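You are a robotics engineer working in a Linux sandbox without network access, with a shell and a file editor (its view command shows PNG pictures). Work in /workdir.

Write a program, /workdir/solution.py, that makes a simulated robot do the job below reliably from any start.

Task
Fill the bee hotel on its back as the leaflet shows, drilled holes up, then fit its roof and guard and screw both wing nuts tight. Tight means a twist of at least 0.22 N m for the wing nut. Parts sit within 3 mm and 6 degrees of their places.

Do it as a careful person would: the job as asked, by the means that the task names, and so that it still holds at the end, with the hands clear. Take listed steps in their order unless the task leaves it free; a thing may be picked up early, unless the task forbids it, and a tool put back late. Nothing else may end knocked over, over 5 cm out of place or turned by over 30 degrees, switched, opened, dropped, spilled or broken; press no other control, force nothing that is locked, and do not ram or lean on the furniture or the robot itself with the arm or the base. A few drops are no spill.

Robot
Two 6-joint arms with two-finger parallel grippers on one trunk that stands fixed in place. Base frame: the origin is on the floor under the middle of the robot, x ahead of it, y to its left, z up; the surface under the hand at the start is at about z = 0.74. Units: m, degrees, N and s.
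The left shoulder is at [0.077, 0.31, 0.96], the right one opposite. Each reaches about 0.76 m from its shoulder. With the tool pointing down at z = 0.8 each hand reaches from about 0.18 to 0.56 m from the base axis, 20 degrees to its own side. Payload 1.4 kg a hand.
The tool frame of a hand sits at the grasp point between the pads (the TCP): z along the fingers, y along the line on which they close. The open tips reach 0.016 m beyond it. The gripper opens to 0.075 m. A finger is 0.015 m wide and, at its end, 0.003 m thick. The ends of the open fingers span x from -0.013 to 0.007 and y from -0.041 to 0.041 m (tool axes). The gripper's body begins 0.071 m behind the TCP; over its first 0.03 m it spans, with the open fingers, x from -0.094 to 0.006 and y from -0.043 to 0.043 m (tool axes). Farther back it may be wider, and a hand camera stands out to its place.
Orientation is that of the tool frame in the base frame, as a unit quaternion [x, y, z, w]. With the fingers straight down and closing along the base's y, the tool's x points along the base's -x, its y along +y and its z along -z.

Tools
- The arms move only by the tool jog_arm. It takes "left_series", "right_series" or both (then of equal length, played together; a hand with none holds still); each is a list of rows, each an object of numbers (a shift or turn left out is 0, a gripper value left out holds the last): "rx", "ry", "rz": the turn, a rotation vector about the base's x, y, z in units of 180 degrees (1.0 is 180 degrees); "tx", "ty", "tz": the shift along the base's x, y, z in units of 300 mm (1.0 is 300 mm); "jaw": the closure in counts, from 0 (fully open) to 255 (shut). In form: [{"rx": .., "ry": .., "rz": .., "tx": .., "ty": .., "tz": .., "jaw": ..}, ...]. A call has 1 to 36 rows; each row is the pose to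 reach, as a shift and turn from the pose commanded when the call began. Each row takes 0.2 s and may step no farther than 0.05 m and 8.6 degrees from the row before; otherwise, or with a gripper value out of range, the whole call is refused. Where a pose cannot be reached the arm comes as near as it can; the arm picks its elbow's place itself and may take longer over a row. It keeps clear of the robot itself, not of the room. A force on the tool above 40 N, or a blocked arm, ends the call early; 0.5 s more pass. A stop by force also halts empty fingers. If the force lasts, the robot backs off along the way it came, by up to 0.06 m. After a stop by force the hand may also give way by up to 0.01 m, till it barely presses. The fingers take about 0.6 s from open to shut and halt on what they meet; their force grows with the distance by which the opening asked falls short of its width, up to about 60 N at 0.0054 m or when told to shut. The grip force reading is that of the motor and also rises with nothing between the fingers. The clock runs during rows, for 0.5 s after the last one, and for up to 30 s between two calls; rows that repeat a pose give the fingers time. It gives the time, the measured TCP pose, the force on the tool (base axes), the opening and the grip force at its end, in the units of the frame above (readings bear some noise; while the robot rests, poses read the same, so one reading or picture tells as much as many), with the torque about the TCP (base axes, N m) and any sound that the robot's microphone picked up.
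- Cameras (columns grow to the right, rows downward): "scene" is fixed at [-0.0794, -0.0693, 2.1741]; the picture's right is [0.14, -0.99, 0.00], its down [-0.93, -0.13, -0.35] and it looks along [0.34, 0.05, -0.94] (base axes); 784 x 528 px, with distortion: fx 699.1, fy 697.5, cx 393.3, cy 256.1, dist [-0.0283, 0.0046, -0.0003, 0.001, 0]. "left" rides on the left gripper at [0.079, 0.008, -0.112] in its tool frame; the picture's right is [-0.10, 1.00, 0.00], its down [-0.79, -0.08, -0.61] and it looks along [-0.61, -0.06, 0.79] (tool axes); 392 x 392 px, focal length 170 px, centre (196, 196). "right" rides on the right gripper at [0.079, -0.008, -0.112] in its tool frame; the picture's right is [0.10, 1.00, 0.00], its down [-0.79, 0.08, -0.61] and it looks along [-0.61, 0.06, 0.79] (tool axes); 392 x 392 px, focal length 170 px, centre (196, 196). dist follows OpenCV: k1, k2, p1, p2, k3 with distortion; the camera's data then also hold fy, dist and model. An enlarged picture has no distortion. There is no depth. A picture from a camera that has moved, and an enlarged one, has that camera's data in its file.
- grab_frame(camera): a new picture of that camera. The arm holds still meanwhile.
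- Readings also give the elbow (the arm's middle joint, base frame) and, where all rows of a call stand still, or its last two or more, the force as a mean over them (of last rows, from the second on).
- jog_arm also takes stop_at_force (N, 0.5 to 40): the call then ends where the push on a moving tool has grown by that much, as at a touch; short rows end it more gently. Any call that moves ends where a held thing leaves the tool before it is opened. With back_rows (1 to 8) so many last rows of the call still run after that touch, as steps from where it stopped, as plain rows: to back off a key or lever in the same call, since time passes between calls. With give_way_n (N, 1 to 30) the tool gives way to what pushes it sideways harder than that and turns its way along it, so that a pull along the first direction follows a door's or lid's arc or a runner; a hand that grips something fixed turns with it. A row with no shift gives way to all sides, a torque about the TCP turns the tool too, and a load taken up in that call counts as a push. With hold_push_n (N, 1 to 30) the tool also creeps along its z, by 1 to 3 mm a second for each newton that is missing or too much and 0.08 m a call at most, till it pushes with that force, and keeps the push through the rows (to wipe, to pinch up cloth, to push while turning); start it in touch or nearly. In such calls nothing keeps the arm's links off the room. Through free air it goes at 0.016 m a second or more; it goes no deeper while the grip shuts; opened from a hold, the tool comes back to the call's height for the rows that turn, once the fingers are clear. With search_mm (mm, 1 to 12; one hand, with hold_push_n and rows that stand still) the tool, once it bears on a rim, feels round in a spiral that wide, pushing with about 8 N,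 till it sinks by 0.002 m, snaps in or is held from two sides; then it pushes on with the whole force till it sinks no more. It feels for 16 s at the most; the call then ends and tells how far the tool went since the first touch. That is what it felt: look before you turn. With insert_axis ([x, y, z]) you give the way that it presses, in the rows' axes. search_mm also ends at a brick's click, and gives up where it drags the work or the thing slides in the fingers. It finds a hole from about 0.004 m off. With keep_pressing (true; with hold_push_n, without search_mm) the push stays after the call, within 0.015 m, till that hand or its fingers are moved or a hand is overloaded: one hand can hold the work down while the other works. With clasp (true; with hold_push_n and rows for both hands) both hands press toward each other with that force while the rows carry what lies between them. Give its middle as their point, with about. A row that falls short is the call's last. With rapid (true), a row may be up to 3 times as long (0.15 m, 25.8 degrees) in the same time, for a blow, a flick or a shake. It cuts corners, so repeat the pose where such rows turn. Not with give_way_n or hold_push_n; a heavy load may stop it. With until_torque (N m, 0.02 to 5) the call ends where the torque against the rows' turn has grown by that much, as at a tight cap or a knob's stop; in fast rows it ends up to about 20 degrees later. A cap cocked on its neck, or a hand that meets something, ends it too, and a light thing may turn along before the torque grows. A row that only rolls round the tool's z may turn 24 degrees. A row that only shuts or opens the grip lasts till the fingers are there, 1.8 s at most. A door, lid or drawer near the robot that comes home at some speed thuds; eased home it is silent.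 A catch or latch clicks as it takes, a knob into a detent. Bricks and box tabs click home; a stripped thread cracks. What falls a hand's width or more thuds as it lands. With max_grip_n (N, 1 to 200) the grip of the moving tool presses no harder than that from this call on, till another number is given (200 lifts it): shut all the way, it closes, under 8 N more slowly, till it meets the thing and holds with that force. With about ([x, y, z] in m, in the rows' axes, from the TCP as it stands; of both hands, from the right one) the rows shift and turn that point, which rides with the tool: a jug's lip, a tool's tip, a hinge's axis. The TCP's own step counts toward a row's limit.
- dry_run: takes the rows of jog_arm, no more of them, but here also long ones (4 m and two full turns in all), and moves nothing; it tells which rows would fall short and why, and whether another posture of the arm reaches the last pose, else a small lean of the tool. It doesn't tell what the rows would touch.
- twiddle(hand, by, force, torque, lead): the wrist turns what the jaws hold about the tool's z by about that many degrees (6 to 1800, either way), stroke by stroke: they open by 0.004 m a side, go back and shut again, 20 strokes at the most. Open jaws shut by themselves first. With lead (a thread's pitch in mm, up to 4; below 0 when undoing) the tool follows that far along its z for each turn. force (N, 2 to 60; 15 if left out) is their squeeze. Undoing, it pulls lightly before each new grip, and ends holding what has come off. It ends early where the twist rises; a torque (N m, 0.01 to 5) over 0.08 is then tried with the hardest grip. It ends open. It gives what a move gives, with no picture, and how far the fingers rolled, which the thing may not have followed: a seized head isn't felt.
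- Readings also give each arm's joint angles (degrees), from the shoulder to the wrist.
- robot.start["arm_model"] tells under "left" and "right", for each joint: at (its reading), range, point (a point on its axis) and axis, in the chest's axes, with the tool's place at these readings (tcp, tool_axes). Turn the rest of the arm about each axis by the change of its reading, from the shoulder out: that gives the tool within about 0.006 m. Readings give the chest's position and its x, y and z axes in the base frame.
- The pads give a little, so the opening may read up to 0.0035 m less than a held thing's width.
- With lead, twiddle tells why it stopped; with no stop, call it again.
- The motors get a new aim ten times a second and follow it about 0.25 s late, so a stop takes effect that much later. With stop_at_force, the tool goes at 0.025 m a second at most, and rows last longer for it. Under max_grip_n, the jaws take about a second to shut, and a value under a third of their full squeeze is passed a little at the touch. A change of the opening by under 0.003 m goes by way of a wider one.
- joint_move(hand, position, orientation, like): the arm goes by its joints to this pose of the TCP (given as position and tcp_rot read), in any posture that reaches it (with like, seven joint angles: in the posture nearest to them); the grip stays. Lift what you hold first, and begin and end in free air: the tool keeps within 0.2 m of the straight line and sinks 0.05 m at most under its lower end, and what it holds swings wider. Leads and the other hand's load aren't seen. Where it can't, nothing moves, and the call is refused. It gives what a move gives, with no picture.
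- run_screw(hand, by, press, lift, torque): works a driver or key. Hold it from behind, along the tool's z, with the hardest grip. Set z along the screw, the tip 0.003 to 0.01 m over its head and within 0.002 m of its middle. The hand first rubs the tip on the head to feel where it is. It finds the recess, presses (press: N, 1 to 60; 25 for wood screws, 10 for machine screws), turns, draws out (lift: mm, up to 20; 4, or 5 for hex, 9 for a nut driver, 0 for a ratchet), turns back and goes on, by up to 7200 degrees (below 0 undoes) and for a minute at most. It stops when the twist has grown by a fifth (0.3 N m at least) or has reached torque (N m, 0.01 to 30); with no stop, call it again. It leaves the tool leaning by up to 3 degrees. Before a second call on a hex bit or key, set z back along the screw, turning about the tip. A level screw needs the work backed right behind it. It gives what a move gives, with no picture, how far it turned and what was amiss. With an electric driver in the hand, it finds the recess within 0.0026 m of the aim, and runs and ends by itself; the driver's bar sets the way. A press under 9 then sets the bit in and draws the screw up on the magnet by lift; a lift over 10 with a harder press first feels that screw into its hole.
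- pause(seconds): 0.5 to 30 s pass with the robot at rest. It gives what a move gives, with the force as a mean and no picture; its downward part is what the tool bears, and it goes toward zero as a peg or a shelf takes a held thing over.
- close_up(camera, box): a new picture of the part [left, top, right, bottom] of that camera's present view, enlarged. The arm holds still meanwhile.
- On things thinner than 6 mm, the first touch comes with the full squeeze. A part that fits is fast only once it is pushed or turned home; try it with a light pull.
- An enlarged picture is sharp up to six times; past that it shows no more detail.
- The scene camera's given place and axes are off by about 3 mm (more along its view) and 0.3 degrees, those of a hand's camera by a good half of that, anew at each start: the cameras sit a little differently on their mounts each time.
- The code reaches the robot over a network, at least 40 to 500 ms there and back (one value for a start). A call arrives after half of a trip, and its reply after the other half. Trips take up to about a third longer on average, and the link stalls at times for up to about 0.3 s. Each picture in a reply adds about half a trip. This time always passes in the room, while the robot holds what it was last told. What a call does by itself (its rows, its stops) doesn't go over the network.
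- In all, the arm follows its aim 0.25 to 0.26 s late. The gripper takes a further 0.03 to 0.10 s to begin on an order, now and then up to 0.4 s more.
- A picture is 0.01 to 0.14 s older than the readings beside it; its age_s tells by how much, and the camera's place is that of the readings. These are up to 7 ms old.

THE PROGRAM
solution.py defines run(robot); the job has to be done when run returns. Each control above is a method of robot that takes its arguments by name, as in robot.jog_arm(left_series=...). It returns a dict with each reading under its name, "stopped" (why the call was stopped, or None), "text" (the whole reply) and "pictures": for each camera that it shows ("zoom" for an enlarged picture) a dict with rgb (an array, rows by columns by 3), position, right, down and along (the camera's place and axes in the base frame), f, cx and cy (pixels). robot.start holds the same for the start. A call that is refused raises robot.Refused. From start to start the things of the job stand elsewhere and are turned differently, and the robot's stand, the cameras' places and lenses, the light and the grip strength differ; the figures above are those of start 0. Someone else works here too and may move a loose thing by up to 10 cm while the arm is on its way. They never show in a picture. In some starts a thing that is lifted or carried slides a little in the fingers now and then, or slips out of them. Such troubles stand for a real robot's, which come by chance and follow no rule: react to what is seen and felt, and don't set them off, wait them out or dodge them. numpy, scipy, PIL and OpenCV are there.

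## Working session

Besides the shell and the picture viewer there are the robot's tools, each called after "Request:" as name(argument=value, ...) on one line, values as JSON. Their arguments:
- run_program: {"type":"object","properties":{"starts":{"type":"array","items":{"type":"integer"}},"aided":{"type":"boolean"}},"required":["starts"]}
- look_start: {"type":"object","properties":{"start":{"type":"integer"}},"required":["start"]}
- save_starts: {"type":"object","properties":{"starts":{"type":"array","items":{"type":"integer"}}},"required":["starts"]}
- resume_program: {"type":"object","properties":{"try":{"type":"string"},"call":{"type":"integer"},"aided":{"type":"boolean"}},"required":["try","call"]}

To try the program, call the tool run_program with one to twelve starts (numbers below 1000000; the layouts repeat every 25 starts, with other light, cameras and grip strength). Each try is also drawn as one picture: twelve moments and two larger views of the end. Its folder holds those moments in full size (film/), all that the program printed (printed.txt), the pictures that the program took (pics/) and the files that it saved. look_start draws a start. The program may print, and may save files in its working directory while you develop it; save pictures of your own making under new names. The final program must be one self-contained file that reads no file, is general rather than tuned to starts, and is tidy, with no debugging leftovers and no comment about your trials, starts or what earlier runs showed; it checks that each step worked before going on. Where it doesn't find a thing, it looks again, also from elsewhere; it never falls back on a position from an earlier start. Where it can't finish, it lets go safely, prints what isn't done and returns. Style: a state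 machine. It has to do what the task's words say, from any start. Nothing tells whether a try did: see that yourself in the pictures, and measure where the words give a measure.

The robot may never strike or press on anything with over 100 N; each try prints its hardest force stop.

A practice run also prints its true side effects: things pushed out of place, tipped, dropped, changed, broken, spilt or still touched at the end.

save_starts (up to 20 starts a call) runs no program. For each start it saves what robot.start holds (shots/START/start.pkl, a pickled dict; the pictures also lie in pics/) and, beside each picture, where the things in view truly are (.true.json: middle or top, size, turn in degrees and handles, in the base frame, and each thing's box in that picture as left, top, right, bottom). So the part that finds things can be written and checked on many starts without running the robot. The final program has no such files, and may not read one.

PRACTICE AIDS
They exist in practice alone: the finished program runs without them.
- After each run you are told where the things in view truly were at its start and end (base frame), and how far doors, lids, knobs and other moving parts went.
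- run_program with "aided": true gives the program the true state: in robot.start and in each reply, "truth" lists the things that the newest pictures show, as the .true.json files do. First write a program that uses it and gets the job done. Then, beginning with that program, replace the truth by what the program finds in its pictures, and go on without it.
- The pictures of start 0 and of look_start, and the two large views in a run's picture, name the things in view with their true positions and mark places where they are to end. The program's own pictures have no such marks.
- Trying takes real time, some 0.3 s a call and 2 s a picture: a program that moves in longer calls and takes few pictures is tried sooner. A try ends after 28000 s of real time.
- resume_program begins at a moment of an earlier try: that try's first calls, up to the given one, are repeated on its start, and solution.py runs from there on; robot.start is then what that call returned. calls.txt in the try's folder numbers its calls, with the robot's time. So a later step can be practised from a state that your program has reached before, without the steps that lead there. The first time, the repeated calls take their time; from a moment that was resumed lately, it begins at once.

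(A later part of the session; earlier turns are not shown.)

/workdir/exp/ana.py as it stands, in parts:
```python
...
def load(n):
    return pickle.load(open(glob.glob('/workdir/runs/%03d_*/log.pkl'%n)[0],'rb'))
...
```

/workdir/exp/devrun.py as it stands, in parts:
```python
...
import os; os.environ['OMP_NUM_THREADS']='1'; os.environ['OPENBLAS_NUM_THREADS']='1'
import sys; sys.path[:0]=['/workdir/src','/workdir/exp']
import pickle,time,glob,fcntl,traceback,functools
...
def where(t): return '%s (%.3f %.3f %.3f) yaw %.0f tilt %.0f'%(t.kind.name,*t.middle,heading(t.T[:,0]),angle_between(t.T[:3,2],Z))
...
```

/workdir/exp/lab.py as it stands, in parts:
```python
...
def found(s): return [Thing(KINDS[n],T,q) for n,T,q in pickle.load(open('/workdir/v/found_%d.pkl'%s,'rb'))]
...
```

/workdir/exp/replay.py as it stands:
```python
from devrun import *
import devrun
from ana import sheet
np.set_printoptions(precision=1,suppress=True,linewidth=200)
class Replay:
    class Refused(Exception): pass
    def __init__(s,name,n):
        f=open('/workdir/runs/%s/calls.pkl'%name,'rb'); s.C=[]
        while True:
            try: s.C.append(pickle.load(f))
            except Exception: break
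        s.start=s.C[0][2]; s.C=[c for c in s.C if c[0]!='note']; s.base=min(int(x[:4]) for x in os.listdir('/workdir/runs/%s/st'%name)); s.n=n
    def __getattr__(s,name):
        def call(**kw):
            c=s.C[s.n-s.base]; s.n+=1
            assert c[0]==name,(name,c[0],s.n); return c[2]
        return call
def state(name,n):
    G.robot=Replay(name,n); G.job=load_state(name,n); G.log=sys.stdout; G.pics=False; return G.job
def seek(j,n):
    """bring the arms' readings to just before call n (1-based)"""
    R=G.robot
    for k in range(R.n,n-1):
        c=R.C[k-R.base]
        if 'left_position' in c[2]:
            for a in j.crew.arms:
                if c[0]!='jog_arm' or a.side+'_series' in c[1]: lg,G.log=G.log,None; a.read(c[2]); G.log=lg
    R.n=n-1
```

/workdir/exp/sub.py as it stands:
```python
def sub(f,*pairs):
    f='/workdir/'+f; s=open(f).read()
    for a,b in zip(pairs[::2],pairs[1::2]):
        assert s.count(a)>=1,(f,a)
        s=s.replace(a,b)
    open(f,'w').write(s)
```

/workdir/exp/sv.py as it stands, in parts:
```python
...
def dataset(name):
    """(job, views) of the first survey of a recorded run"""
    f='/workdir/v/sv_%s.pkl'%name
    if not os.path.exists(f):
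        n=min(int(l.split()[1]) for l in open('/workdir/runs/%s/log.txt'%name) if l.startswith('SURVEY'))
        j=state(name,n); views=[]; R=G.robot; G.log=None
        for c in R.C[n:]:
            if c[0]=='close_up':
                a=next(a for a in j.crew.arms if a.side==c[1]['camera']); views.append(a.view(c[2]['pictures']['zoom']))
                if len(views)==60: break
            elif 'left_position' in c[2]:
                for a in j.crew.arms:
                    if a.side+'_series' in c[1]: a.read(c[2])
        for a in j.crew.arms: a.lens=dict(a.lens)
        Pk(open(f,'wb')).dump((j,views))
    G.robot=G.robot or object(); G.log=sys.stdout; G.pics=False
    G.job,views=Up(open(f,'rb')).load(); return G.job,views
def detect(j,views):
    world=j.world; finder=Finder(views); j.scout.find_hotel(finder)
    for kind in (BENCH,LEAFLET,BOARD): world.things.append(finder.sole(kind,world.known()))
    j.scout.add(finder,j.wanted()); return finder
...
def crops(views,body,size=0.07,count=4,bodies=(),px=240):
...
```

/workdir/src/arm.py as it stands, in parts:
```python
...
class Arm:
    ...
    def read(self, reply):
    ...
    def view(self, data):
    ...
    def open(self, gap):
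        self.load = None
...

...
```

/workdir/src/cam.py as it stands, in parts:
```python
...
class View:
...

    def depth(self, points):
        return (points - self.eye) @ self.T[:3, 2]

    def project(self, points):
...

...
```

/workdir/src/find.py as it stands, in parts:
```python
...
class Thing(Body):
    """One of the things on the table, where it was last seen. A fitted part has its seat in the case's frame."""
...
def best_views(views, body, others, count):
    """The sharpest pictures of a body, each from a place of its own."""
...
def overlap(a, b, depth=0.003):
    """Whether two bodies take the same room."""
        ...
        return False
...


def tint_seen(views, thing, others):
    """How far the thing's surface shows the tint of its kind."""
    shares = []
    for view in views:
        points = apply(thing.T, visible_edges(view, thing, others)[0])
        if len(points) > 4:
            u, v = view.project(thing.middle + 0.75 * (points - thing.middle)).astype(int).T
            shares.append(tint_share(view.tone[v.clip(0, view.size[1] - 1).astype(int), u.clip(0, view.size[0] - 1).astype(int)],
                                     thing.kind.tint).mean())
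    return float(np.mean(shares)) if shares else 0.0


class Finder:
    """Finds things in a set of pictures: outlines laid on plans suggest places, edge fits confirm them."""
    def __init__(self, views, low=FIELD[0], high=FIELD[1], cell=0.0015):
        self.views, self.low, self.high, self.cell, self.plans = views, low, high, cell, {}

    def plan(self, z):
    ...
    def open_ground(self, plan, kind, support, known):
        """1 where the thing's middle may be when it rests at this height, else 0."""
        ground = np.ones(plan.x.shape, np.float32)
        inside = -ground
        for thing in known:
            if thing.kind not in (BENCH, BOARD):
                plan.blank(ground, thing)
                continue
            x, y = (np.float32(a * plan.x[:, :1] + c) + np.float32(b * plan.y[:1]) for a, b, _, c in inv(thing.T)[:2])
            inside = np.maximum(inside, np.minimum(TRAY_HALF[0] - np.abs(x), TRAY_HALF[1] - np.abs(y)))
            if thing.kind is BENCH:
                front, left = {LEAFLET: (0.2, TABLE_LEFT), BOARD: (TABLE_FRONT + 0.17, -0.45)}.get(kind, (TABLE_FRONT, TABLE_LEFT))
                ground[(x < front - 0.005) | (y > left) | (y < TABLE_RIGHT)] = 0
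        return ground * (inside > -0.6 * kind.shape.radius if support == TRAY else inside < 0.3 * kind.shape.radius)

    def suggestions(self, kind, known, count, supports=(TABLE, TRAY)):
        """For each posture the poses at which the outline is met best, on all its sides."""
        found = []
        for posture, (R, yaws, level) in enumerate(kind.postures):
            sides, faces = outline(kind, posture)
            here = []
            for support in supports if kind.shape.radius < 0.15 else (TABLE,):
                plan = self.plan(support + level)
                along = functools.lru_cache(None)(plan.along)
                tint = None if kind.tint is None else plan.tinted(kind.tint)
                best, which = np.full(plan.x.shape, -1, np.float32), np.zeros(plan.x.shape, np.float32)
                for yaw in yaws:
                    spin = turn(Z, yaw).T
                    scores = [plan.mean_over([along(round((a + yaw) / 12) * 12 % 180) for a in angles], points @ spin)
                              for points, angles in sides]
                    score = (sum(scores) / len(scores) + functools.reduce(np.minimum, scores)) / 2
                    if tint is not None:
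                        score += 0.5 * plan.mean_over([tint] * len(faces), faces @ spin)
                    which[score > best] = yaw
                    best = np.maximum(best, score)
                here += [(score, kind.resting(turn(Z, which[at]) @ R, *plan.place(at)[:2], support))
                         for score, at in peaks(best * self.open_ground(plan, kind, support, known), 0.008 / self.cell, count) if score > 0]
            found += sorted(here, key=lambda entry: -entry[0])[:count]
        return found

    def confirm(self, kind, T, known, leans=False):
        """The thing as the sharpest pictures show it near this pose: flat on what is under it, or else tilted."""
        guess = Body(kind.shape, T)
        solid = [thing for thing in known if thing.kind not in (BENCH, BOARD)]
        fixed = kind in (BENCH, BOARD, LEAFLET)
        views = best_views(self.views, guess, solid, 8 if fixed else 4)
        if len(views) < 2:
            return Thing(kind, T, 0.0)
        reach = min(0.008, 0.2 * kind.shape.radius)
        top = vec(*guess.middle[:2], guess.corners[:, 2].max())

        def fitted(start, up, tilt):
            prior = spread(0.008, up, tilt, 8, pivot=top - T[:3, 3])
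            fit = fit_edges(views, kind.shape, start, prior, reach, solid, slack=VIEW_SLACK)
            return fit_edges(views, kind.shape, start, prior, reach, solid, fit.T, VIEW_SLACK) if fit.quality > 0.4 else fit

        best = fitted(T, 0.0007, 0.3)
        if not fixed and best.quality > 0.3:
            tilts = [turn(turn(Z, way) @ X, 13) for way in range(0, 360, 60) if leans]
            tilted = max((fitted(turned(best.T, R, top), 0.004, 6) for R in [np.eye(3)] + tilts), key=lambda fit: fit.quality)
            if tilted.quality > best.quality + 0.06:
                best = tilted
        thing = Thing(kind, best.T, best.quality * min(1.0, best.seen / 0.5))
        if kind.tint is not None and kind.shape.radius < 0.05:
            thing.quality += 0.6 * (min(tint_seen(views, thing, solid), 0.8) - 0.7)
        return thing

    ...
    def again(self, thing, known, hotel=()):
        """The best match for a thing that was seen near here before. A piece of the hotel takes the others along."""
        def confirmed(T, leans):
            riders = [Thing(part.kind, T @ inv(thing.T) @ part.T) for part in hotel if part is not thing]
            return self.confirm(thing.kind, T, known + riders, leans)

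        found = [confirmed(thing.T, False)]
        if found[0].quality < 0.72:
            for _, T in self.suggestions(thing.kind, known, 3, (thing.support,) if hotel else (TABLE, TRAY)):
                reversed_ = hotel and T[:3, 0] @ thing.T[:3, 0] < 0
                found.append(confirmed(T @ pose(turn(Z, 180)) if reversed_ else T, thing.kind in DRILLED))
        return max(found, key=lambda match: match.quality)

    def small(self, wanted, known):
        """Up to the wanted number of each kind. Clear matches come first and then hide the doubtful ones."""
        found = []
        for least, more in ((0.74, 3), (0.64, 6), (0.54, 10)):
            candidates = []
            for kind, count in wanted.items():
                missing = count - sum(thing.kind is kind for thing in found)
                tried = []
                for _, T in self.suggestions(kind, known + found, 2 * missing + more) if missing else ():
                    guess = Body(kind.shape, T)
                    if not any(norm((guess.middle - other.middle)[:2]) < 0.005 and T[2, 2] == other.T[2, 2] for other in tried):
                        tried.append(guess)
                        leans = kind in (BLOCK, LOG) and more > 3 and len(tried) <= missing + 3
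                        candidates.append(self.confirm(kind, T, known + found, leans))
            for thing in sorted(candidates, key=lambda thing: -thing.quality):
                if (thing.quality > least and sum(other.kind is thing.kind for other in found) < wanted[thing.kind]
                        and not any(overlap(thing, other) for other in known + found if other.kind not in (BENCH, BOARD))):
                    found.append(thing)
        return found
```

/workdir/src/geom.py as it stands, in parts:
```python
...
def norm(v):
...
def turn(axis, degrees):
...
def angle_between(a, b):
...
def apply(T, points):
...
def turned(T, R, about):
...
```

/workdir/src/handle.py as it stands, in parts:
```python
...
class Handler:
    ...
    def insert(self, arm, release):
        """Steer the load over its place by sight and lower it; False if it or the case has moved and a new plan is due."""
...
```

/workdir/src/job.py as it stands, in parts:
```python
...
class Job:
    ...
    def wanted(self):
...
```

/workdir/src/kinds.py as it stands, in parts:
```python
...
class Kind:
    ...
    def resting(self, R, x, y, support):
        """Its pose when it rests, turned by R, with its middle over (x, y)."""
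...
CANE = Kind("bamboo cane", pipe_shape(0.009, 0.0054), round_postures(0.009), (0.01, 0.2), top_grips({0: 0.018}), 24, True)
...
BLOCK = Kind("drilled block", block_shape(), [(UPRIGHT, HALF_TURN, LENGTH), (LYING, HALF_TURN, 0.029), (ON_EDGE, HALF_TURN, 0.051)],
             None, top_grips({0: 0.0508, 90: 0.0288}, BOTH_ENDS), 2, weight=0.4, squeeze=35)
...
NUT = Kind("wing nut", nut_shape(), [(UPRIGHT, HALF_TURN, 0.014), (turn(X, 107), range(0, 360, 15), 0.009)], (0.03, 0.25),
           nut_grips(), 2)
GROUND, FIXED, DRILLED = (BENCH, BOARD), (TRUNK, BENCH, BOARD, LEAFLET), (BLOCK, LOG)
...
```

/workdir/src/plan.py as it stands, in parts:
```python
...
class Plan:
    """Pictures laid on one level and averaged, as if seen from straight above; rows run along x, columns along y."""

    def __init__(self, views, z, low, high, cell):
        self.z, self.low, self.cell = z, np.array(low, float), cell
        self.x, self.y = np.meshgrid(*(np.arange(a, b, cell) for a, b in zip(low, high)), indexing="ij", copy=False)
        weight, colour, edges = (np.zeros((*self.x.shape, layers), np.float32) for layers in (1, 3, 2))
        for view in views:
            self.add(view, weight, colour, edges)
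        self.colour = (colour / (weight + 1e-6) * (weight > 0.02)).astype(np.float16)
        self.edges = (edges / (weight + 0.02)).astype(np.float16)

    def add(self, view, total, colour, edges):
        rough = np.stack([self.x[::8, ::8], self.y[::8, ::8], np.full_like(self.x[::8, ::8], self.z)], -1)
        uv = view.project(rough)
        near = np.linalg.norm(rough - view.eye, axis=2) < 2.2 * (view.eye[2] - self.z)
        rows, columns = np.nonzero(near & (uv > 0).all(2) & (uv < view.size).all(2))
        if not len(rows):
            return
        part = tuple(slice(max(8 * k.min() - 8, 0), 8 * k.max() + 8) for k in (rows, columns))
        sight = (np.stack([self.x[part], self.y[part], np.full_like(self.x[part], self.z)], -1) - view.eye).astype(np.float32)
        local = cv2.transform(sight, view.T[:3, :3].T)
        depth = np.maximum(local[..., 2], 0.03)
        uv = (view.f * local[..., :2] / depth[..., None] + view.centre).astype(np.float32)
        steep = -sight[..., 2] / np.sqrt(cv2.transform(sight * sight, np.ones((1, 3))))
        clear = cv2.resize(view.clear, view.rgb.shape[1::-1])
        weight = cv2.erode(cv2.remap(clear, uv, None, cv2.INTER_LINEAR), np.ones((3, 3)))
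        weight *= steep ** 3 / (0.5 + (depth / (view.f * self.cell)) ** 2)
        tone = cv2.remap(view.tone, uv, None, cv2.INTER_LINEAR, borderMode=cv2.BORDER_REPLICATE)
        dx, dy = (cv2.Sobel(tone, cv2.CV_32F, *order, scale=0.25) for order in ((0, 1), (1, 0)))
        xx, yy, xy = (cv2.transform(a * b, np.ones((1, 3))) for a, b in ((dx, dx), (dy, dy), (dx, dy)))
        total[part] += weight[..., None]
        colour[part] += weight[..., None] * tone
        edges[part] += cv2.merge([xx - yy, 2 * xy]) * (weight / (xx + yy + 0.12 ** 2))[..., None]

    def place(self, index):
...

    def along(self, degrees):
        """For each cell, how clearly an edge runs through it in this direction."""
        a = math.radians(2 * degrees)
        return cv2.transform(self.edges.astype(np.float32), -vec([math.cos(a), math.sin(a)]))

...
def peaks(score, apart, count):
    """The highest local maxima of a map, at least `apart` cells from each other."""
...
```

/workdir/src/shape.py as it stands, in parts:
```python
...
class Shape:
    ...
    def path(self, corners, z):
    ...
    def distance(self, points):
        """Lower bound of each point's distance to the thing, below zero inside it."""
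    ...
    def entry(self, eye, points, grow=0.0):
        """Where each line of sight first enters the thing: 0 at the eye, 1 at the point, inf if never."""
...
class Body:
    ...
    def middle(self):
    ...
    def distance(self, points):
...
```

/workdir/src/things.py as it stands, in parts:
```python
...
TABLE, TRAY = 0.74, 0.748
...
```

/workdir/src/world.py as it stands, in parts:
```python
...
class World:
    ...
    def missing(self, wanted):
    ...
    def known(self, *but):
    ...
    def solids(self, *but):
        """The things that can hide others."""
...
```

```bash
cd /workdir; cat > /tmp/e2.py <<'EOF'
import sys; sys.path.insert(0,'/workdir/exp')
from sub import sub
sub('src/find.py',
'''        self.views, self.low, self.high, self.cell, self.plans = views, low, high, cell, {}
''','''        self.views, self.low, self.high, self.cell = views, low, high, cell
        self.plans, self.doubtful = {}, []
''',
'front, left = {LEAFLET: (0.2, TABLE_LEFT), BOARD','front, left = {LEAFLET: (0.2, 0.1), BOARD',
'''                here += [(score, kind.resting(turn(Z, which[at]) @ R, *plan.place(at)[:2], support))
                         for score, at in peaks(best * self.open_ground(plan, kind, support, known), 0.008 / self.cell, count) if score > 0]
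''','''                best *= self.open_ground(plan, kind, support, known)
                here += [(score, kind.resting(turn(Z, which[at]) @ R, *plan.place(at)[:2], support))
                         for score, at in peaks(best, max(0.008, 0.07 * kind.shape.radius) / self.cell, count) if score > 0]
''',
'''    def confirm(self, kind, T, known, leans=False):
        """The thing as the sharpest pictures show it near this pose: flat on what is under it, or else tilted."""
''','''    def confirm(self, kind, T, known, thorough=False):
        """The thing as the sharpest pictures show it near this pose: flat on what is under it, or else tilted.

        Being thorough means trying a nut at every turn, and a block or log leaning every way."""
''',
'''        if len(views) < 2:
''','''        if not views:
''',
'''        best = fitted(T, 0.0007, 0.3)
        if not fixed and best.quality > 0.3:
            tilts = [turn(turn(Z, way) @ X, 13) for way in range(0, 360, 60) if leans]
''','''        spins = range(0, 180 if T[2, 2] > 0.9 else 360, 20) if thorough and kind is NUT else [0]
        best = max((fitted(turned(T, turn(Z, spin), top), 0.0007, 0.3) for spin in spins), key=lambda fit: fit.quality)
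        if not fixed and best.quality > 0.3 and len(views) > 1:
            tilts = [turn(turn(Z, way) @ X, 13) for way in range(0, 360, 60) if thorough and kind in DRILLED]
''',
'thing = Thing(kind, best.T, best.quality * min(1.0, best.seen / 0.5))','thing = Thing(kind, best.T, best.quality * min(1.0, best.seen / 0.5) - 0.12 * (len(views) == 1))',
'''        def confirmed(T, leans):''','''        def confirmed(T, thorough):''','known + riders, leans)','known + riders, thorough)',
'''if reversed_ else T, thing.kind in DRILLED))''','''if reversed_ else T, True))''',
'''        """Up to the wanted number of each kind. Clear matches come first and then hide the doubtful ones."""
''','''        """Up to the wanted number of each kind. Clear matches come first and then hide the others.

        The best of the rest are kept as doubtful."""
''',
'''                for _, T in self.suggestions(kind, known + found, 2 * missing + more) if missing else ():
''','''                suggested = self.suggestions(kind, known + found, 2 * missing + more) if missing else ()
                for score, T in sorted(suggested, key=lambda entry: -entry[0]):
''',
'''                        leans = kind in (BLOCK, LOG) and more > 3 and len(tried) <= missing + 3
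                        candidates.append(self.confirm(kind, T, known + found, leans))
            for thing in sorted(candidates, key=lambda thing: -thing.quality):
                if (thing.quality > least and sum(other.kind is thing.kind for other in found) < wanted[thing.kind]
                        and not any(overlap(thing, other) for other in known + found if other.kind not in (BENCH, BOARD))):
                    found.append(thing)
        return found
''','''                        candidates.append((score, self.confirm(kind, T, known + found, more > 3 and len(tried) <= missing + 3)))
            for _, thing in sorted(candidates, key=lambda entry: -entry[1].quality):
                if (thing.quality > least and sum(other.kind is thing.kind for other in found) < wanted[thing.kind]
                        and has_room(thing, known + found)):
                    found.append(thing)
        self.doubtful = [thing for score, thing in sorted(candidates, key=lambda entry: -entry[0] - entry[1].quality)
                         if score + thing.quality > 0.55 and thing not in found]
        return found
''',
'''def tint_seen(''','''def has_room(thing, others):
    return not any(overlap(thing, other) for other in others if other.kind not in GROUND)


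def tint_seen(''',
'''    return float(np.mean(shares)) if shares else 0.0''','''    return (np.mean(shares) + max(shares)) / 2 if shares else 0.0''')
EOF
python /tmp/e2.py
cat > exp/t34.py <<'EOF'
from sv import *
for name in sys.argv[1:]:
    j,views=dataset(name); G.log=open('/dev/null','w'); t0=time.process_time(); f=detect(j,views); w=j.world
    print(name,'%.0fs'%(time.process_time()-t0),'missing',{k.name:n for k,n in w.missing(j.wanted()).items()},' '.join('%s(%.2f %.2f t%.0f q%.2f)'%(t.kind.name.split()[-1],*t.middle[:2],angle_between(t.T[:3,2],Z),t.quality) for t in w.things if t.quality<.75 and t.kind not in GROUND or t.kind in (NUT,LEAFLET)))
    print('     doubtful',' '.join('%s(%.2f %.2f t%.0f q%.2f)'%(t.kind.name.split()[-1],*t.middle[:2],angle_between(t.T[:3,2],Z),t.quality) for t in [t for t in f.doubtful if w.missing(j.wanted())[t.kind] and has_room(t,w.known())][:6]),flush=True)
    Pk(open('v/w_%s.pkl'%name,'wb')).dump(j)
EOF
(python exp/t34.py 027_start{33,56,0,26,52} > /tmp/a.txt 2>&1 &) ; python exp/t34.py 027_start{7,78,30,59,10,36}; cat /tmp/a.txt
```

```text
Traceback (most recent call last):
  File "/workdir/exp/t34.py", line 3, in <module>
    j,views=dataset(name); G.log=open('/dev/null','w'); t0=time.process_time(); f=detect(j,views); w=j.world
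                                                                                  ~~~~~~^^^^^^^^^
  File "/workdir/exp/sv.py", line 21, in detect
    world=j.world; finder=Finder(views); j.scout.find_hotel(finder)
                                         ~~~~~~~~~~~~~~~~~~^^^^^^^^
  File "/workdir/src/scout.py", line 185, in find_hotel
    found = finder.again(landmark, self.world.known(*self.world.hotel()), self.world.hotel())
  File "/workdir/exp/devrun.py", line 33, in <lambda>
    orig=getattr(cls,name); setattr(cls,name,lambda *a,**k:f(orig,*a,**k))
                                                           ~^^^^^^^^^^^^^
  File "/workdir/exp/devrun.py", line 59, in _
    f=o(s,t,*a); log('    again',ncall(),'q%.2f'%f.quality,len(s.views),mm(np.r_[f.middle-t.middle,difference(f.T,t.T)[3:]]))
                                 ~~~~~^^
  File "/workdir/exp/devrun.py", line 20, in ncall
    def ncall(): return G.base+G.robot.n
                               ^^^^^^^^^
AttributeError: 'object' object has no attribute 'n'Traceback (most recent call last):
  File "/workdir/exp/t34.py", line 3, in <module>
    j,views=dataset(name); G.log=open('/dev/null','w'); t0=time.process_time(); f=detect(j,views); w=j.world
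                                                                                  ~~~~~~^^^^^^^^^
  File "/workdir/exp/sv.py", line 21, in detect
    world=j.world; finder=Finder(views); j.scout.find_hotel(finder)
                                         ~~~~~~~~~~~~~~~~~~^^^^^^^^
  File "/workdir/src/scout.py", line 185, in find_hotel
    found = finder.again(landmark, self.world.known(*self.world.hotel()), self.world.hotel())
  File "/workdir/exp/devrun.py", line 33, in <lambda>
    orig=getattr(cls,name); setattr(cls,name,lambda *a,**k:f(orig,*a,**k))
                                                           ~^^^^^^^^^^^^^
  File "/workdir/exp/devrun.py", line 59, in _
    f=o(s,t,*a); log('    again',ncall(),'q%.2f'%f.quality,len(s.views),mm(np.r_[f.middle-t.middle,difference(f.T,t.T)[3:]]))
                                 ~~~~~^^
  File "/workdir/exp/devrun.py", line 20, in ncall
    def ncall(): return G.base+G.robot.n
                               ^^^^^^^^^
AttributeError: 'object' object has no attribute 'n'
```

```bash
cd /workdir; python - <<'EOF'
import sys; sys.path.insert(0,'exp')
from sub import sub
sub('exp/sv.py','G.robot or object()',"G.robot or type('R',(),{'n':0})()")
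EOF
(python exp/t34.py 027_start{33,56,0,26,52} > /tmp/a.txt 2>&1 &) ; python exp/t34.py 027_start{7,78,30,59,10,36}; cat /tmp/a.txt
```

```text
027_start7 39s missing {} leaflet(0.72 -0.05 t0 q0.92) nut(0.44 -0.49 t0 q0.77) nut(0.24 -0.40 t107 q0.75) tube(0.57 0.04 t90 q0.71) cane(0.46 0.43 t90 q0.56)
     doubtful 
027_start78 41s missing {} leaflet(0.79 0.03 t0 q0.90) nut(0.40 -0.37 t4 q0.78) nut(0.40 -0.54 t0 q0.69) block(0.28 0.45 t0 q0.57)
     doubtful 
027_start30 34s missing {} leaflet(0.79 0.04 t0 q0.89) roof(0.64 -0.33 t4 q0.49) nut(0.41 -0.39 t0 q0.81) nut(0.53 -0.51 t1 q0.79) tube(0.28 0.13 t90 q0.73)
     doubtful 
027_start59 38s missing {} leaflet(0.78 -0.03 t0 q0.79) nut(0.54 -0.23 t0 q0.86) nut(0.28 -0.22 t0 q0.83) block(0.73 0.24 t0 q0.72) log(0.50 0.08 t14 q0.65) tube(0.28 0.26 t0 q0.56)
     doubtful 
027_start10 41s missing {} leaflet(0.76 0.09 t0 q0.89) nut(0.36 -0.47 t0 q0.64) nut(0.29 -0.34 t107 q0.63)
     doubtful 
027_start36 39s missing {} leaflet(0.75 -0.07 t1 q0.89) roof(0.56 -0.42 t1 q0.74) nut(0.46 -0.48 t0 q0.78) nut(0.39 -0.50 t0 q0.73) cane(0.80 0.22 t0 q0.63)
     doubtful 
027_start33 39s missing {} leaflet(0.85 0.03 t0 q0.85) nut(0.46 -0.43 t1 q0.80) nut(0.55 -0.35 t0 q0.72)
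     doubtful 
027_start56 33s missing {} leaflet(0.78 -0.11 t0 q0.93) nut(0.33 -0.49 t0 q0.87) nut(0.29 -0.43 t0 q0.78)
     doubtful 
027_start0 41s missing {'wing nut': 1} leaflet(0.78 -0.06 t0 q0.96) nut(0.44 -0.50 t0 q0.78) cane(0.41 0.06 t90 q0.73)
     doubtful 
027_start26 33s missing {} leaflet(0.74 0.02 t0 q0.88) nut(0.57 -0.17 t0 q0.87) nut(0.22 -0.39 t0 q0.81) cane(0.23 0.40 t0 q0.71)
     doubtful 
027_start52 41s missing {} leaflet(0.79 0.06 t0 q0.90) nut(0.29 -0.22 t1 q0.93) nut(0.35 -0.32 t3 q0.73)
     doubtful 
```

```bash
cd /workdir; grep -a found runs/027_start0/log.txt runs/026*/log.txt | sed -E 's/ (cane|tube|divider)[^)]*\),//g' | cut -c1-500; cat > exp/t35.py <<'EOF'
from sv import *
name=sys.argv[1]; j,views=dataset(name); j=Up(open('v/w_%s.pkl'%name,'rb')).load()
p=Finder(views).plan(TRAY+.01); im=np.clip((p.colour.astype(np.float32)**2-.02)*300,0,255).astype(np.uint8)
for t in j.world.known():
    for u in ((apply(t.T,t.shape.points)[:,:2]-p.low)/p.cell).astype(int): cv2.circle(im,(int(u[1]),int(u[0])),0,(0,255,255))
cv2.imwrite('v/a.png',im[::-1,::-1,::-1])
EOF
python exp/t35.py 027_start0
```

```text
runs/026_start26/log.txt:    found tray(0.421 0.341 t0 q0.60), leaflet(0.743 0.024 t0 q0.93), board(0.421 -0.250 t1 q0.57), guard(0.343 -0.246 t3 q0.90), roof(0.593 -0.325 t5 q0.91), block(0.549 0.253 t0 q0.92), block(0.369 0.501 t17 q0.91), log(0.671 0.328 t0 q0.91), nut(0.566 -0.169 t0 q0.82) missing {'bamboo cane': 2, 'wing nut': 1} 35s
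runs/026_start7/log.txt:    found tray(0.420 0.241 t1 q0.49), leaflet(0.724 -0.048 t0 q0.93), board(0.422 -0.358 t1 q0.55), guard(0.440 -0.221 t10 q0.89), roof(0.576 -0.444 t1 q0.86), log(0.409 0.375 t1 q0.86), block(0.465 0.124 t0 q0.82), block(0.649 0.393 t0 q0.78), nut(0.442 -0.495 t0 q0.73), tube(0.569 0.043 t90 q0.67) missing {'bamboo cane': 1, 'wing nut': 1} 41s
```

View /workdir/v/a.png

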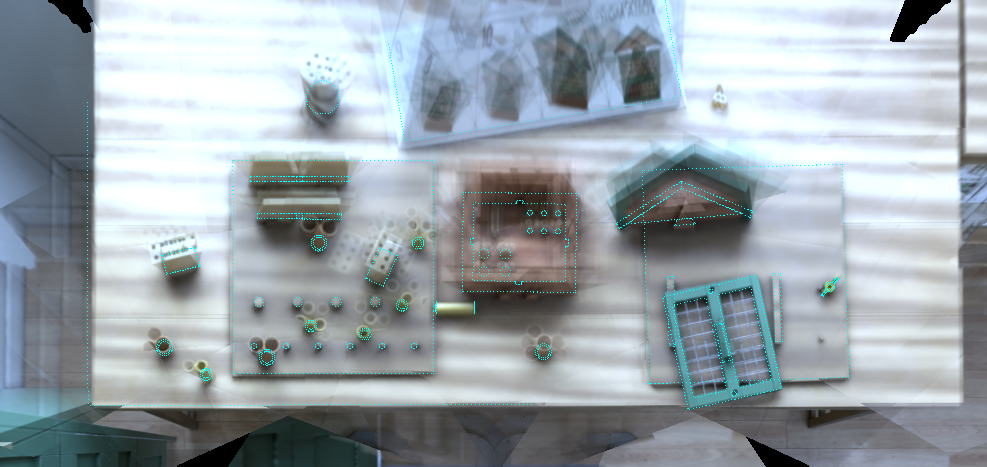

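```bash
cd /workdir; cat > exp/t33.py <<'EOF'
from sv import *
rows=[]
for name,k,p in (('027_start0',NUT,(.715,-.338)),):
    j,views=dataset(name); w=Up(open('v/w_%s.pkl'%name,'rb')).load().world; f=Finder(views,vec(*p)-.05,vec(*p)+.05); best=None
    for sc,T in f.suggestions(k,[],3):
        t=f.confirm(k,T,w.known(),True); vs=best_views(views,t,w.solids(),4)
        print(name,'%.2f'%sc,where(Thing(k,T)),'q%.2f'%t.quality,'tint %.2f'%tint_seen(vs,t,[]),where(t),len(vs))
        if best is None or t.quality>best.quality: best=t
    rows.append(crops(views,best,.07 if k is NUT else .12)); rows.append(crops(views,best,.07 if k is NUT else .12,bodies=[best]))
    f=Finder(views)
    for sc,T in f.suggestions(k,w.known(),8): print('%.2f'%sc,where(Thing(k,T)))
cv2.imwrite('v/a.png',np.vstack(rows))
EOF
python exp/t33.py
```

```text
027_start0 0.20 wing nut (0.711 -0.334 0.750) yaw 144 tilt 0 q0.00 tint 0.20 wing nut (0.716 -0.336 0.750) yaw -139 tilt 0 4
027_start0 0.16 wing nut (0.725 -0.339 0.750) yaw 156 tilt 0 q0.47 tint 0.32 wing nut (0.730 -0.340 0.750) yaw -179 tilt 0 4
027_start0 0.16 wing nut (0.710 -0.346 0.750) yaw 72 tilt 0 q-0.00 tint 0.19 wing nut (0.711 -0.347 0.750) yaw -167 tilt 0 4
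027_start0 0.18 wing nut (0.722 -0.342 0.747) yaw 105 tilt 107 q0.16 tint 0.27 wing nut (0.725 -0.340 0.747) yaw -104 tilt 107 4
027_start0 0.18 wing nut (0.725 -0.334 0.747) yaw 135 tilt 107 q0.12 tint 0.22 wing nut (0.727 -0.335 0.747) yaw -147 tilt 107 4
027_start0 0.17 wing nut (0.716 -0.336 0.747) yaw -105 tilt 107 q0.09 tint 0.20 wing nut (0.721 -0.336 0.747) yaw -143 tilt 107 4
0.59 wing nut (0.320 0.438 0.750) yaw 12 tilt 0
0.36 wing nut (0.422 0.129 0.758) yaw 120 tilt 0
0.33 wing nut (0.371 0.274 0.758) yaw 24 tilt 0
0.32 wing nut (0.428 -0.500 0.758) yaw 156 tilt 0
0.32 wing nut (0.383 0.260 0.758) yaw 120 tilt 0
0.29 wing nut (0.403 0.139 0.758) yaw 0 tilt 0
0.28 wing nut (0.299 0.429 0.750) yaw 24 tilt 0
0.26 wing nut (0.434 -0.494 0.758) yaw 120 tilt 0
0.38 wing nut (0.322 0.436 0.747) yaw 0 tilt 107
0.32 wing nut (0.398 0.078 0.747) yaw -45 tilt 107
0.31 wing nut (0.429 -0.503 0.755) yaw -105 tilt 107
0.30 wing nut (0.371 0.276 0.755) yaw -90 tilt 107
0.30 wing nut (0.320 0.444 0.747) yaw -135 tilt 107
0.30 wing nut (0.420 0.132 0.755) yaw 165 tilt 107
0.30 wing nut (0.398 0.038 0.747) yaw -135 tilt 107
0.29 wing nut (0.328 0.442 0.747) yaw 135 tilt 107
```

View /workdir/v/a.png

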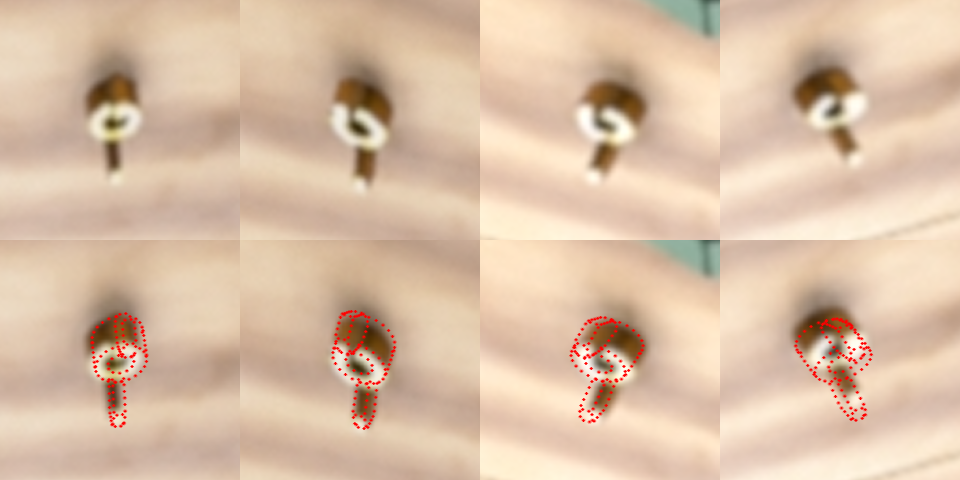

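```bash
cd /workdir; cat > /tmp/e3.py <<'EOF'
import sys; sys.path.insert(0,'/workdir/exp')
from sub import sub
sub('src/cam.py',
'''    def depth(self, points):''','''    def free(self, others):
        """1 where neither the hand nor the other bodies are in the picture."""
        free = cv2.resize(self.clear, self.rgb.shape[1::-1])
        for body in others:
            corners = body.corners + 0.003 * np.sign(body.corners - body.middle)
            corners = corners[self.depth(corners) > 0.03]
            if len(corners):
                cv2.fillConvexPoly(free, cv2.convexHull(self.project(corners).astype(np.int32)), 0.0)
        return free

    def depth(self, points):''')
sub('src/plan.py',
'''rows run along x, columns along y."""

    def __init__(self, views, z, low, high, cell):''','''rows run along x, columns along y.

    What shows the other bodies is left out."""

    def __init__(self, views, z, low, high, cell, others=()):''',
'self.add(view, weight, colour, edges)','self.add(view, others, weight, colour, edges)',
'def add(self, view, total, colour, edges):','def add(self, view, others, total, colour, edges):',
'''        clear = cv2.resize(view.clear, view.rgb.shape[1::-1])
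        weight = cv2.erode(cv2.remap(clear, uv, None, cv2.INTER_LINEAR), np.ones((3, 3)))
''','''        weight = cv2.erode(cv2.remap(view.free(others), uv, None, cv2.INTER_LINEAR), np.ones((3, 3)))
''',
'(weight > 0.02)).astype','(weight > 0.01)).astype',
'''    def along(self, degrees):''','''    def contrast(self):
        """How much each cell's neighbourhood stands out from its wider surroundings."""
        colour = np.clip(200 * self.colour, 0, 255).astype(np.uint8)
        shown = colour.any(2)
        colour[~shown] = np.median(colour[shown], axis=0) if shown.any() else 0
        apart = np.linalg.norm(cv2.absdiff(colour, cv2.medianBlur(colour, 31)) / np.float32(200), axis=2) * shown
        return cv2.GaussianBlur(cv2.erode(apart, np.ones((2, 2))), (0, 0), 0.004 / self.cell)

    def along(self, degrees):''')
sub('src/find.py',
'''        self.views, self.low, self.high, self.cell = views, low, high, cell
        self.plans, self.doubtful = {}, []
''','''        self.views, self.low, self.high, self.cell, self.plans = views, low, high, cell, {}
''',
'''Clear matches come first and then hide the others.

        The best of the rest are kept as doubtful."""''','''Clear matches come first and then hide the doubtful ones."""''',
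'''                for score, T in sorted(suggested''','''                for _, T in sorted(suggested''',
'candidates.append((score, self.confirm(kind, T, known + found, more > 3 and len(tried) <= missing + 3)))','candidates.append(self.confirm(kind, T, known + found, more > 3 and len(tried) <= missing + 3))',
'for _, thing in sorted(candidates, key=lambda entry: -entry[1].quality):','for thing in sorted(candidates, key=lambda thing: -thing.quality):',
'''        self.doubtful = [thing for score, thing in sorted(candidates, key=lambda entry: -entry[0] - entry[1].quality)
                         if score + thing.quality > 0.55 and thing not in found]
        return found
''','''        return found

    def specks(self, known):
        """Places on the table where something shows that no known thing explains, the plainest first."""
        plan = Plan(self.views, TRAY + 0.002, self.low, self.high, self.cell, [thing for thing in known if thing.kind not in GROUND])
        ground = np.maximum(*(self.open_ground(plan, NUT, support, known) for support in (TABLE, TRAY)))
        found = [(score, plan.place(at) + 0.007 * Z) for score, at in peaks(plan.contrast() * ground, 0.025 / self.cell, 60)]
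        return [(score, point) for score, point in found if min(thing.distance(point[None])[0] for thing in known) > 0.008]
''')
EOF
python /tmp/e3.py
cat > exp/t36.py <<'EOF'
from sv import *
ims=[]
for name in sys.argv[1:]:
    j,views=dataset(name); w=Up(open('v/w_%s.pkl'%name,'rb')).load().world
    gone=[t for t in w.things if t.kind is NUT]+sorted([t for t in w.things if t.kind is CANE],key=lambda t:t.quality)[:1]+sorted([t for t in w.things if t.kind is BLOCK],key=lambda t:t.quality)[:1]
    t0=time.process_time(); S_=Finder(views).specks(w.known(*gone))
    def tag(p):
        for t in gone:
            if norm((t.middle-p)[:2])<t.shape.radius+.02: return t.kind.name.split()[-1]
        return '(%.2f %.2f)'%tuple(p[:2])
    print(name,'%.0fs'%(time.process_time()-t0),len(gone),' '.join('%s:%.0f'%(tag(p),s*100) for s,p in S_[:12]))
EOF
python exp/t36.py 027_start{0,33,56,26,52,7,78,30,59,10,36}
```

```text
027_start0 1s 3 (0.64 -0.71):34 (0.72 -0.34):32 nut:32 cane:31 (0.53 -0.37):31 (0.30 -0.44):31 (0.30 -0.49):29 (0.74 -0.71):29 (0.26 0.51):28 (0.70 -0.71):27 (0.29 -0.27):27 (0.80 -0.71):26
027_start33 1s 4 (0.40 0.14):49 (0.63 0.35):45 (0.36 0.31):44 (0.36 0.39):41 (0.36 0.42):40 (0.36 0.34):39 (0.36 0.29):38 (0.36 0.23):37 (0.36 0.44):34 (0.68 -0.62):31 (0.36 0.37):31 block:31
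027_start56 1s 4 (0.59 0.26):53 (0.39 0.01):41 nut:35 (0.31 0.13):35 cane:35 (0.39 -0.02):35 (0.31 0.22):34 (0.31 0.16):34 (0.59 0.28):33 (0.64 -0.72):33 (0.31 0.19):33 (0.35 -0.26):33
027_start26 1s 4 (0.54 0.43):57 (0.54 0.40):55 (0.54 0.38):50 nut:42 (0.60 -0.62):37 (0.54 0.45):36 (0.85 -0.61):34 (0.79 -0.61):34 (0.69 -0.61):34 (0.64 -0.61):33 (0.75 -0.61):32 (0.72 -0.61):30
027_start52 1s 4 (0.59 0.36):49 cane:44 (0.53 0.39):34 (0.31 0.36):33 (0.59 0.39):33 (0.34 0.55):33 (0.46 0.53):31 (0.31 0.28):31 (0.31 0.39):29 (0.64 -0.62):29 (0.31 0.31):28 (0.31 0.21):27
027_start7 1s 4 (0.54 0.27):59 cane:44 (0.28 0.02):44 (0.76 -0.71):39 (0.70 -0.72):36 (0.80 -0.71):36 (0.73 -0.72):36 (0.85 -0.71):35 cane:34 (0.34 -0.20):33 (0.82 -0.71):32 (0.65 -0.71):31
027_start78 1s 4 (0.39 0.06):59 (0.39 0.04):52 (0.59 0.40):47 (0.59 0.35):40 (0.59 0.28):37 (0.47 -0.10):34 block:32 (0.41 -0.10):32 (0.64 -0.67):32 block:31 block:31 nut:30
027_start30 1s 4 (0.59 0.41):46 (0.73 -0.67):44 (0.83 -0.66):41 cane:38 (0.69 -0.66):38 nut:37 (0.79 -0.66):36 (0.31 0.16):35 nut:35 (0.76 -0.66):35 (0.64 -0.67):35 (0.59 0.33):33
027_start59 1s 4 (0.59 0.35):49 (0.74 -0.72):44 (0.84 -0.72):42 (0.80 -0.72):40 (0.77 -0.72):40 (0.70 -0.72):40 (0.59 0.26):40 nut:39 (0.65 -0.71):37 (0.49 0.04):37 (0.87 -0.72):36 (0.59 0.30):35
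027_start10 1s 4 (0.59 0.31):55 (0.59 0.41):51 (0.74 -0.67):40 nut:40 block:39 (0.31 0.24):39 (0.80 -0.67):37 (0.59 0.36):37 (0.44 0.50):35 (0.77 -0.67):34 (0.70 -0.67):34 (0.31 0.32):34
027_start36 1s 4 (0.58 0.35):60 (0.58 0.26):56 cane:47 (0.59 0.30):44 nut:40 (0.81 -0.72):39 (0.74 -0.72):38 (0.84 -0.72):37 (0.77 -0.72):36 (0.69 -0.72):36 (0.53 0.11):35 (0.30 -0.12):33
```

```bash
cd /workdir; cat > exp/t37.py <<'EOF'
from sv import *
ims=[]
for name in sys.argv[1:]:
    j,views=dataset(name); w=Up(open('v/w_%s.pkl'%name,'rb')).load().world
    gone=[t for t in w.things if t.kind is NUT]+sorted([t for t in w.things if t.kind is CANE],key=lambda t:t.quality)[:1]+sorted([t for t in w.things if t.kind is BLOCK],key=lambda t:t.quality)[:1]
    p=Plan(views,TRAY+.002,*FIELD,.0015,w.solids(*gone)); im=np.clip((p.colour.astype(np.float32)**2-.02)*250,0,255).astype(np.uint8)
    ims+=[im[::-1,::-1,::-1],np.repeat(np.clip(p.contrast()*500,0,255).astype(np.uint8)[::-1,::-1,None],3,2)]
cv2.imwrite('v/a.png',np.vstack(ims))
EOF
python exp/t37.py 027_start33
```

```text
(no output)
```

View /workdir/v/a.png

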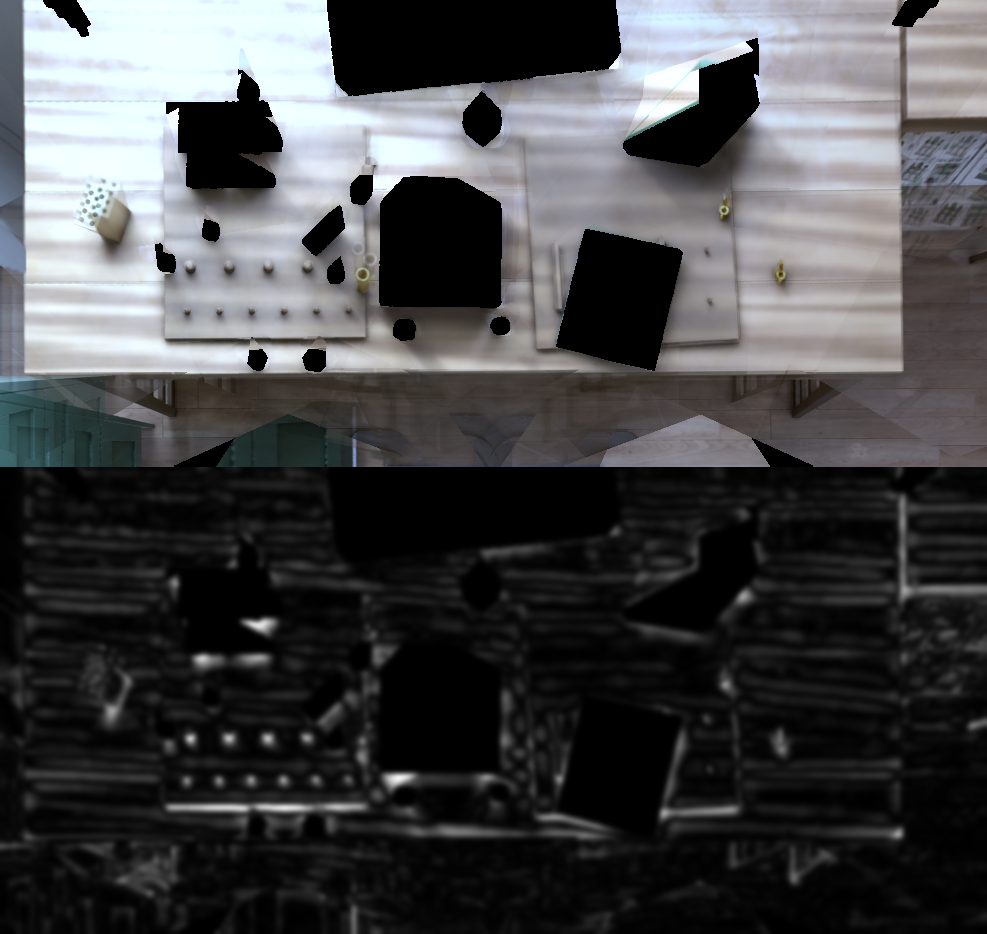

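```bash
cd /workdir; cat > /tmp/e4.py <<'EOF'
import sys,re; sys.path.insert(0,'/workdir/exp')
from sub import sub
s=open('/workdir/src/plan.py').read()
a=s.index('    def contrast(self):'); b=s.index('    def along(self')
s=s[:a]+'''    def detail(self):
        """How much each cell's neighbourhood changes in every direction; lines, grain and shadows count little."""
        colour = self.colour.astype(np.float32)
        shown = cv2.erode(colour.any(2).astype(np.float32), np.ones((5, 5)))
        colour += 2 * (colour - colour.mean(2, keepdims=True))
        dx, dy = (cv2.Sobel(colour, cv2.CV_32F, *order) for order in ((0, 1), (1, 0)))
        xx, yy, xy = (cv2.GaussianBlur((a * b).sum(2) * shown, (0, 0), 0.006 / self.cell) for a, b in ((dx, dx), (dy, dy), (dx, dy)))
        return np.sqrt(np.maximum(xx + yy - np.hypot(xx - yy, 2 * xy), 0))

'''+s[b:]
open('/workdir/src/plan.py','w').write(s)
sub('src/find.py','plan.contrast()','plan.detail()','for thing in known) > 0.008]','for thing in known) > 0.0085]')
sub('exp/t37.py','p.contrast()*500','p.detail()*200')
EOF
python /tmp/e4.py; python exp/t36.py 027_start{0,33,56,26,52,7,78,30,59,10,36}
```

```text
027_start0 1s 3 (0.73 -0.34):94 block:94 (0.59 -0.72):65 (0.26 -0.49):64 block:62 (0.64 -0.72):60 nut:57 (0.26 0.61):56 block:55 (0.75 -0.34):55 (0.61 -0.22):54 block:51
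027_start33 1s 4 nut:124 block:124 cane:100 nut:97 block:92 block:89 (0.36 0.36):84 block:76 (0.62 0.18):74 block:70 (0.69 -0.62):68 (0.59 -0.62):66
027_start56 1s 4 nut:146 cane:74 (0.64 -0.72):70 (0.60 -0.72):62 (0.27 0.60):60 nut:59 (0.32 0.09):52 (0.27 -0.70):51 cane:48 block:48 (0.67 0.10):46 (0.57 -0.71):46
027_start26 1s 4 nut:166 cane:157 (0.59 0.34):103 (0.21 0.21):89 nut:84 (0.22 0.70):83 block:81 block:79 (0.55 -0.62):66 block:65 nut:63 (0.58 -0.62):62
027_start52 1s 4 block:102 nut:98 nut:97 cane:84 block:81 block:79 block:66 block:65 (0.57 -0.62):62 (0.72 0.37):61 (0.73 0.32):55 nut:52
027_start7 1s 4 nut:109 nut:97 nut:78 (0.22 0.60):70 cane:69 (0.59 -0.72):63 block:62 cane:59 block:58 (0.52 -0.72):58 nut:57 (0.26 0.39):55
027_start78 1s 4 block:231 block:213 block:153 cane:118 nut:87 block:83 cane:79 nut:77 block:75 block:60 (0.27 0.66):60 (0.64 -0.67):60
027_start30 1s 4 nut:104 nut:90 nut:84 cane:81 (0.27 0.65):66 nut:65 (0.57 -0.67):62 (0.63 -0.67):60 cane:56 (0.60 -0.67):52 (0.26 -0.47):50 (0.49 -0.15):46
027_start59 1s 4 nut:124 nut:112 (0.26 -0.49):95 (0.63 -0.72):71 (0.57 -0.71):68 block:67 (0.60 -0.71):59 cane:56 (0.27 0.60):53 nut:53 block:52 cane:49
027_start10 1s 4 nut:127 nut:105 nut:65 nut:61 (0.57 -0.67):60 (0.63 -0.67):59 nut:59 (0.27 0.65):57 (0.60 -0.67):52 (0.54 -0.67):51 cane:50 block:48
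027_start36 1s 4 block:108 block:97 (0.87 0.22):87 (0.50 0.48):80 (0.26 0.60):79 nut:71 nut:66 (0.27 -0.71):64 (0.64 -0.72):59 (0.60 -0.72):58 cane:56 block:55
```

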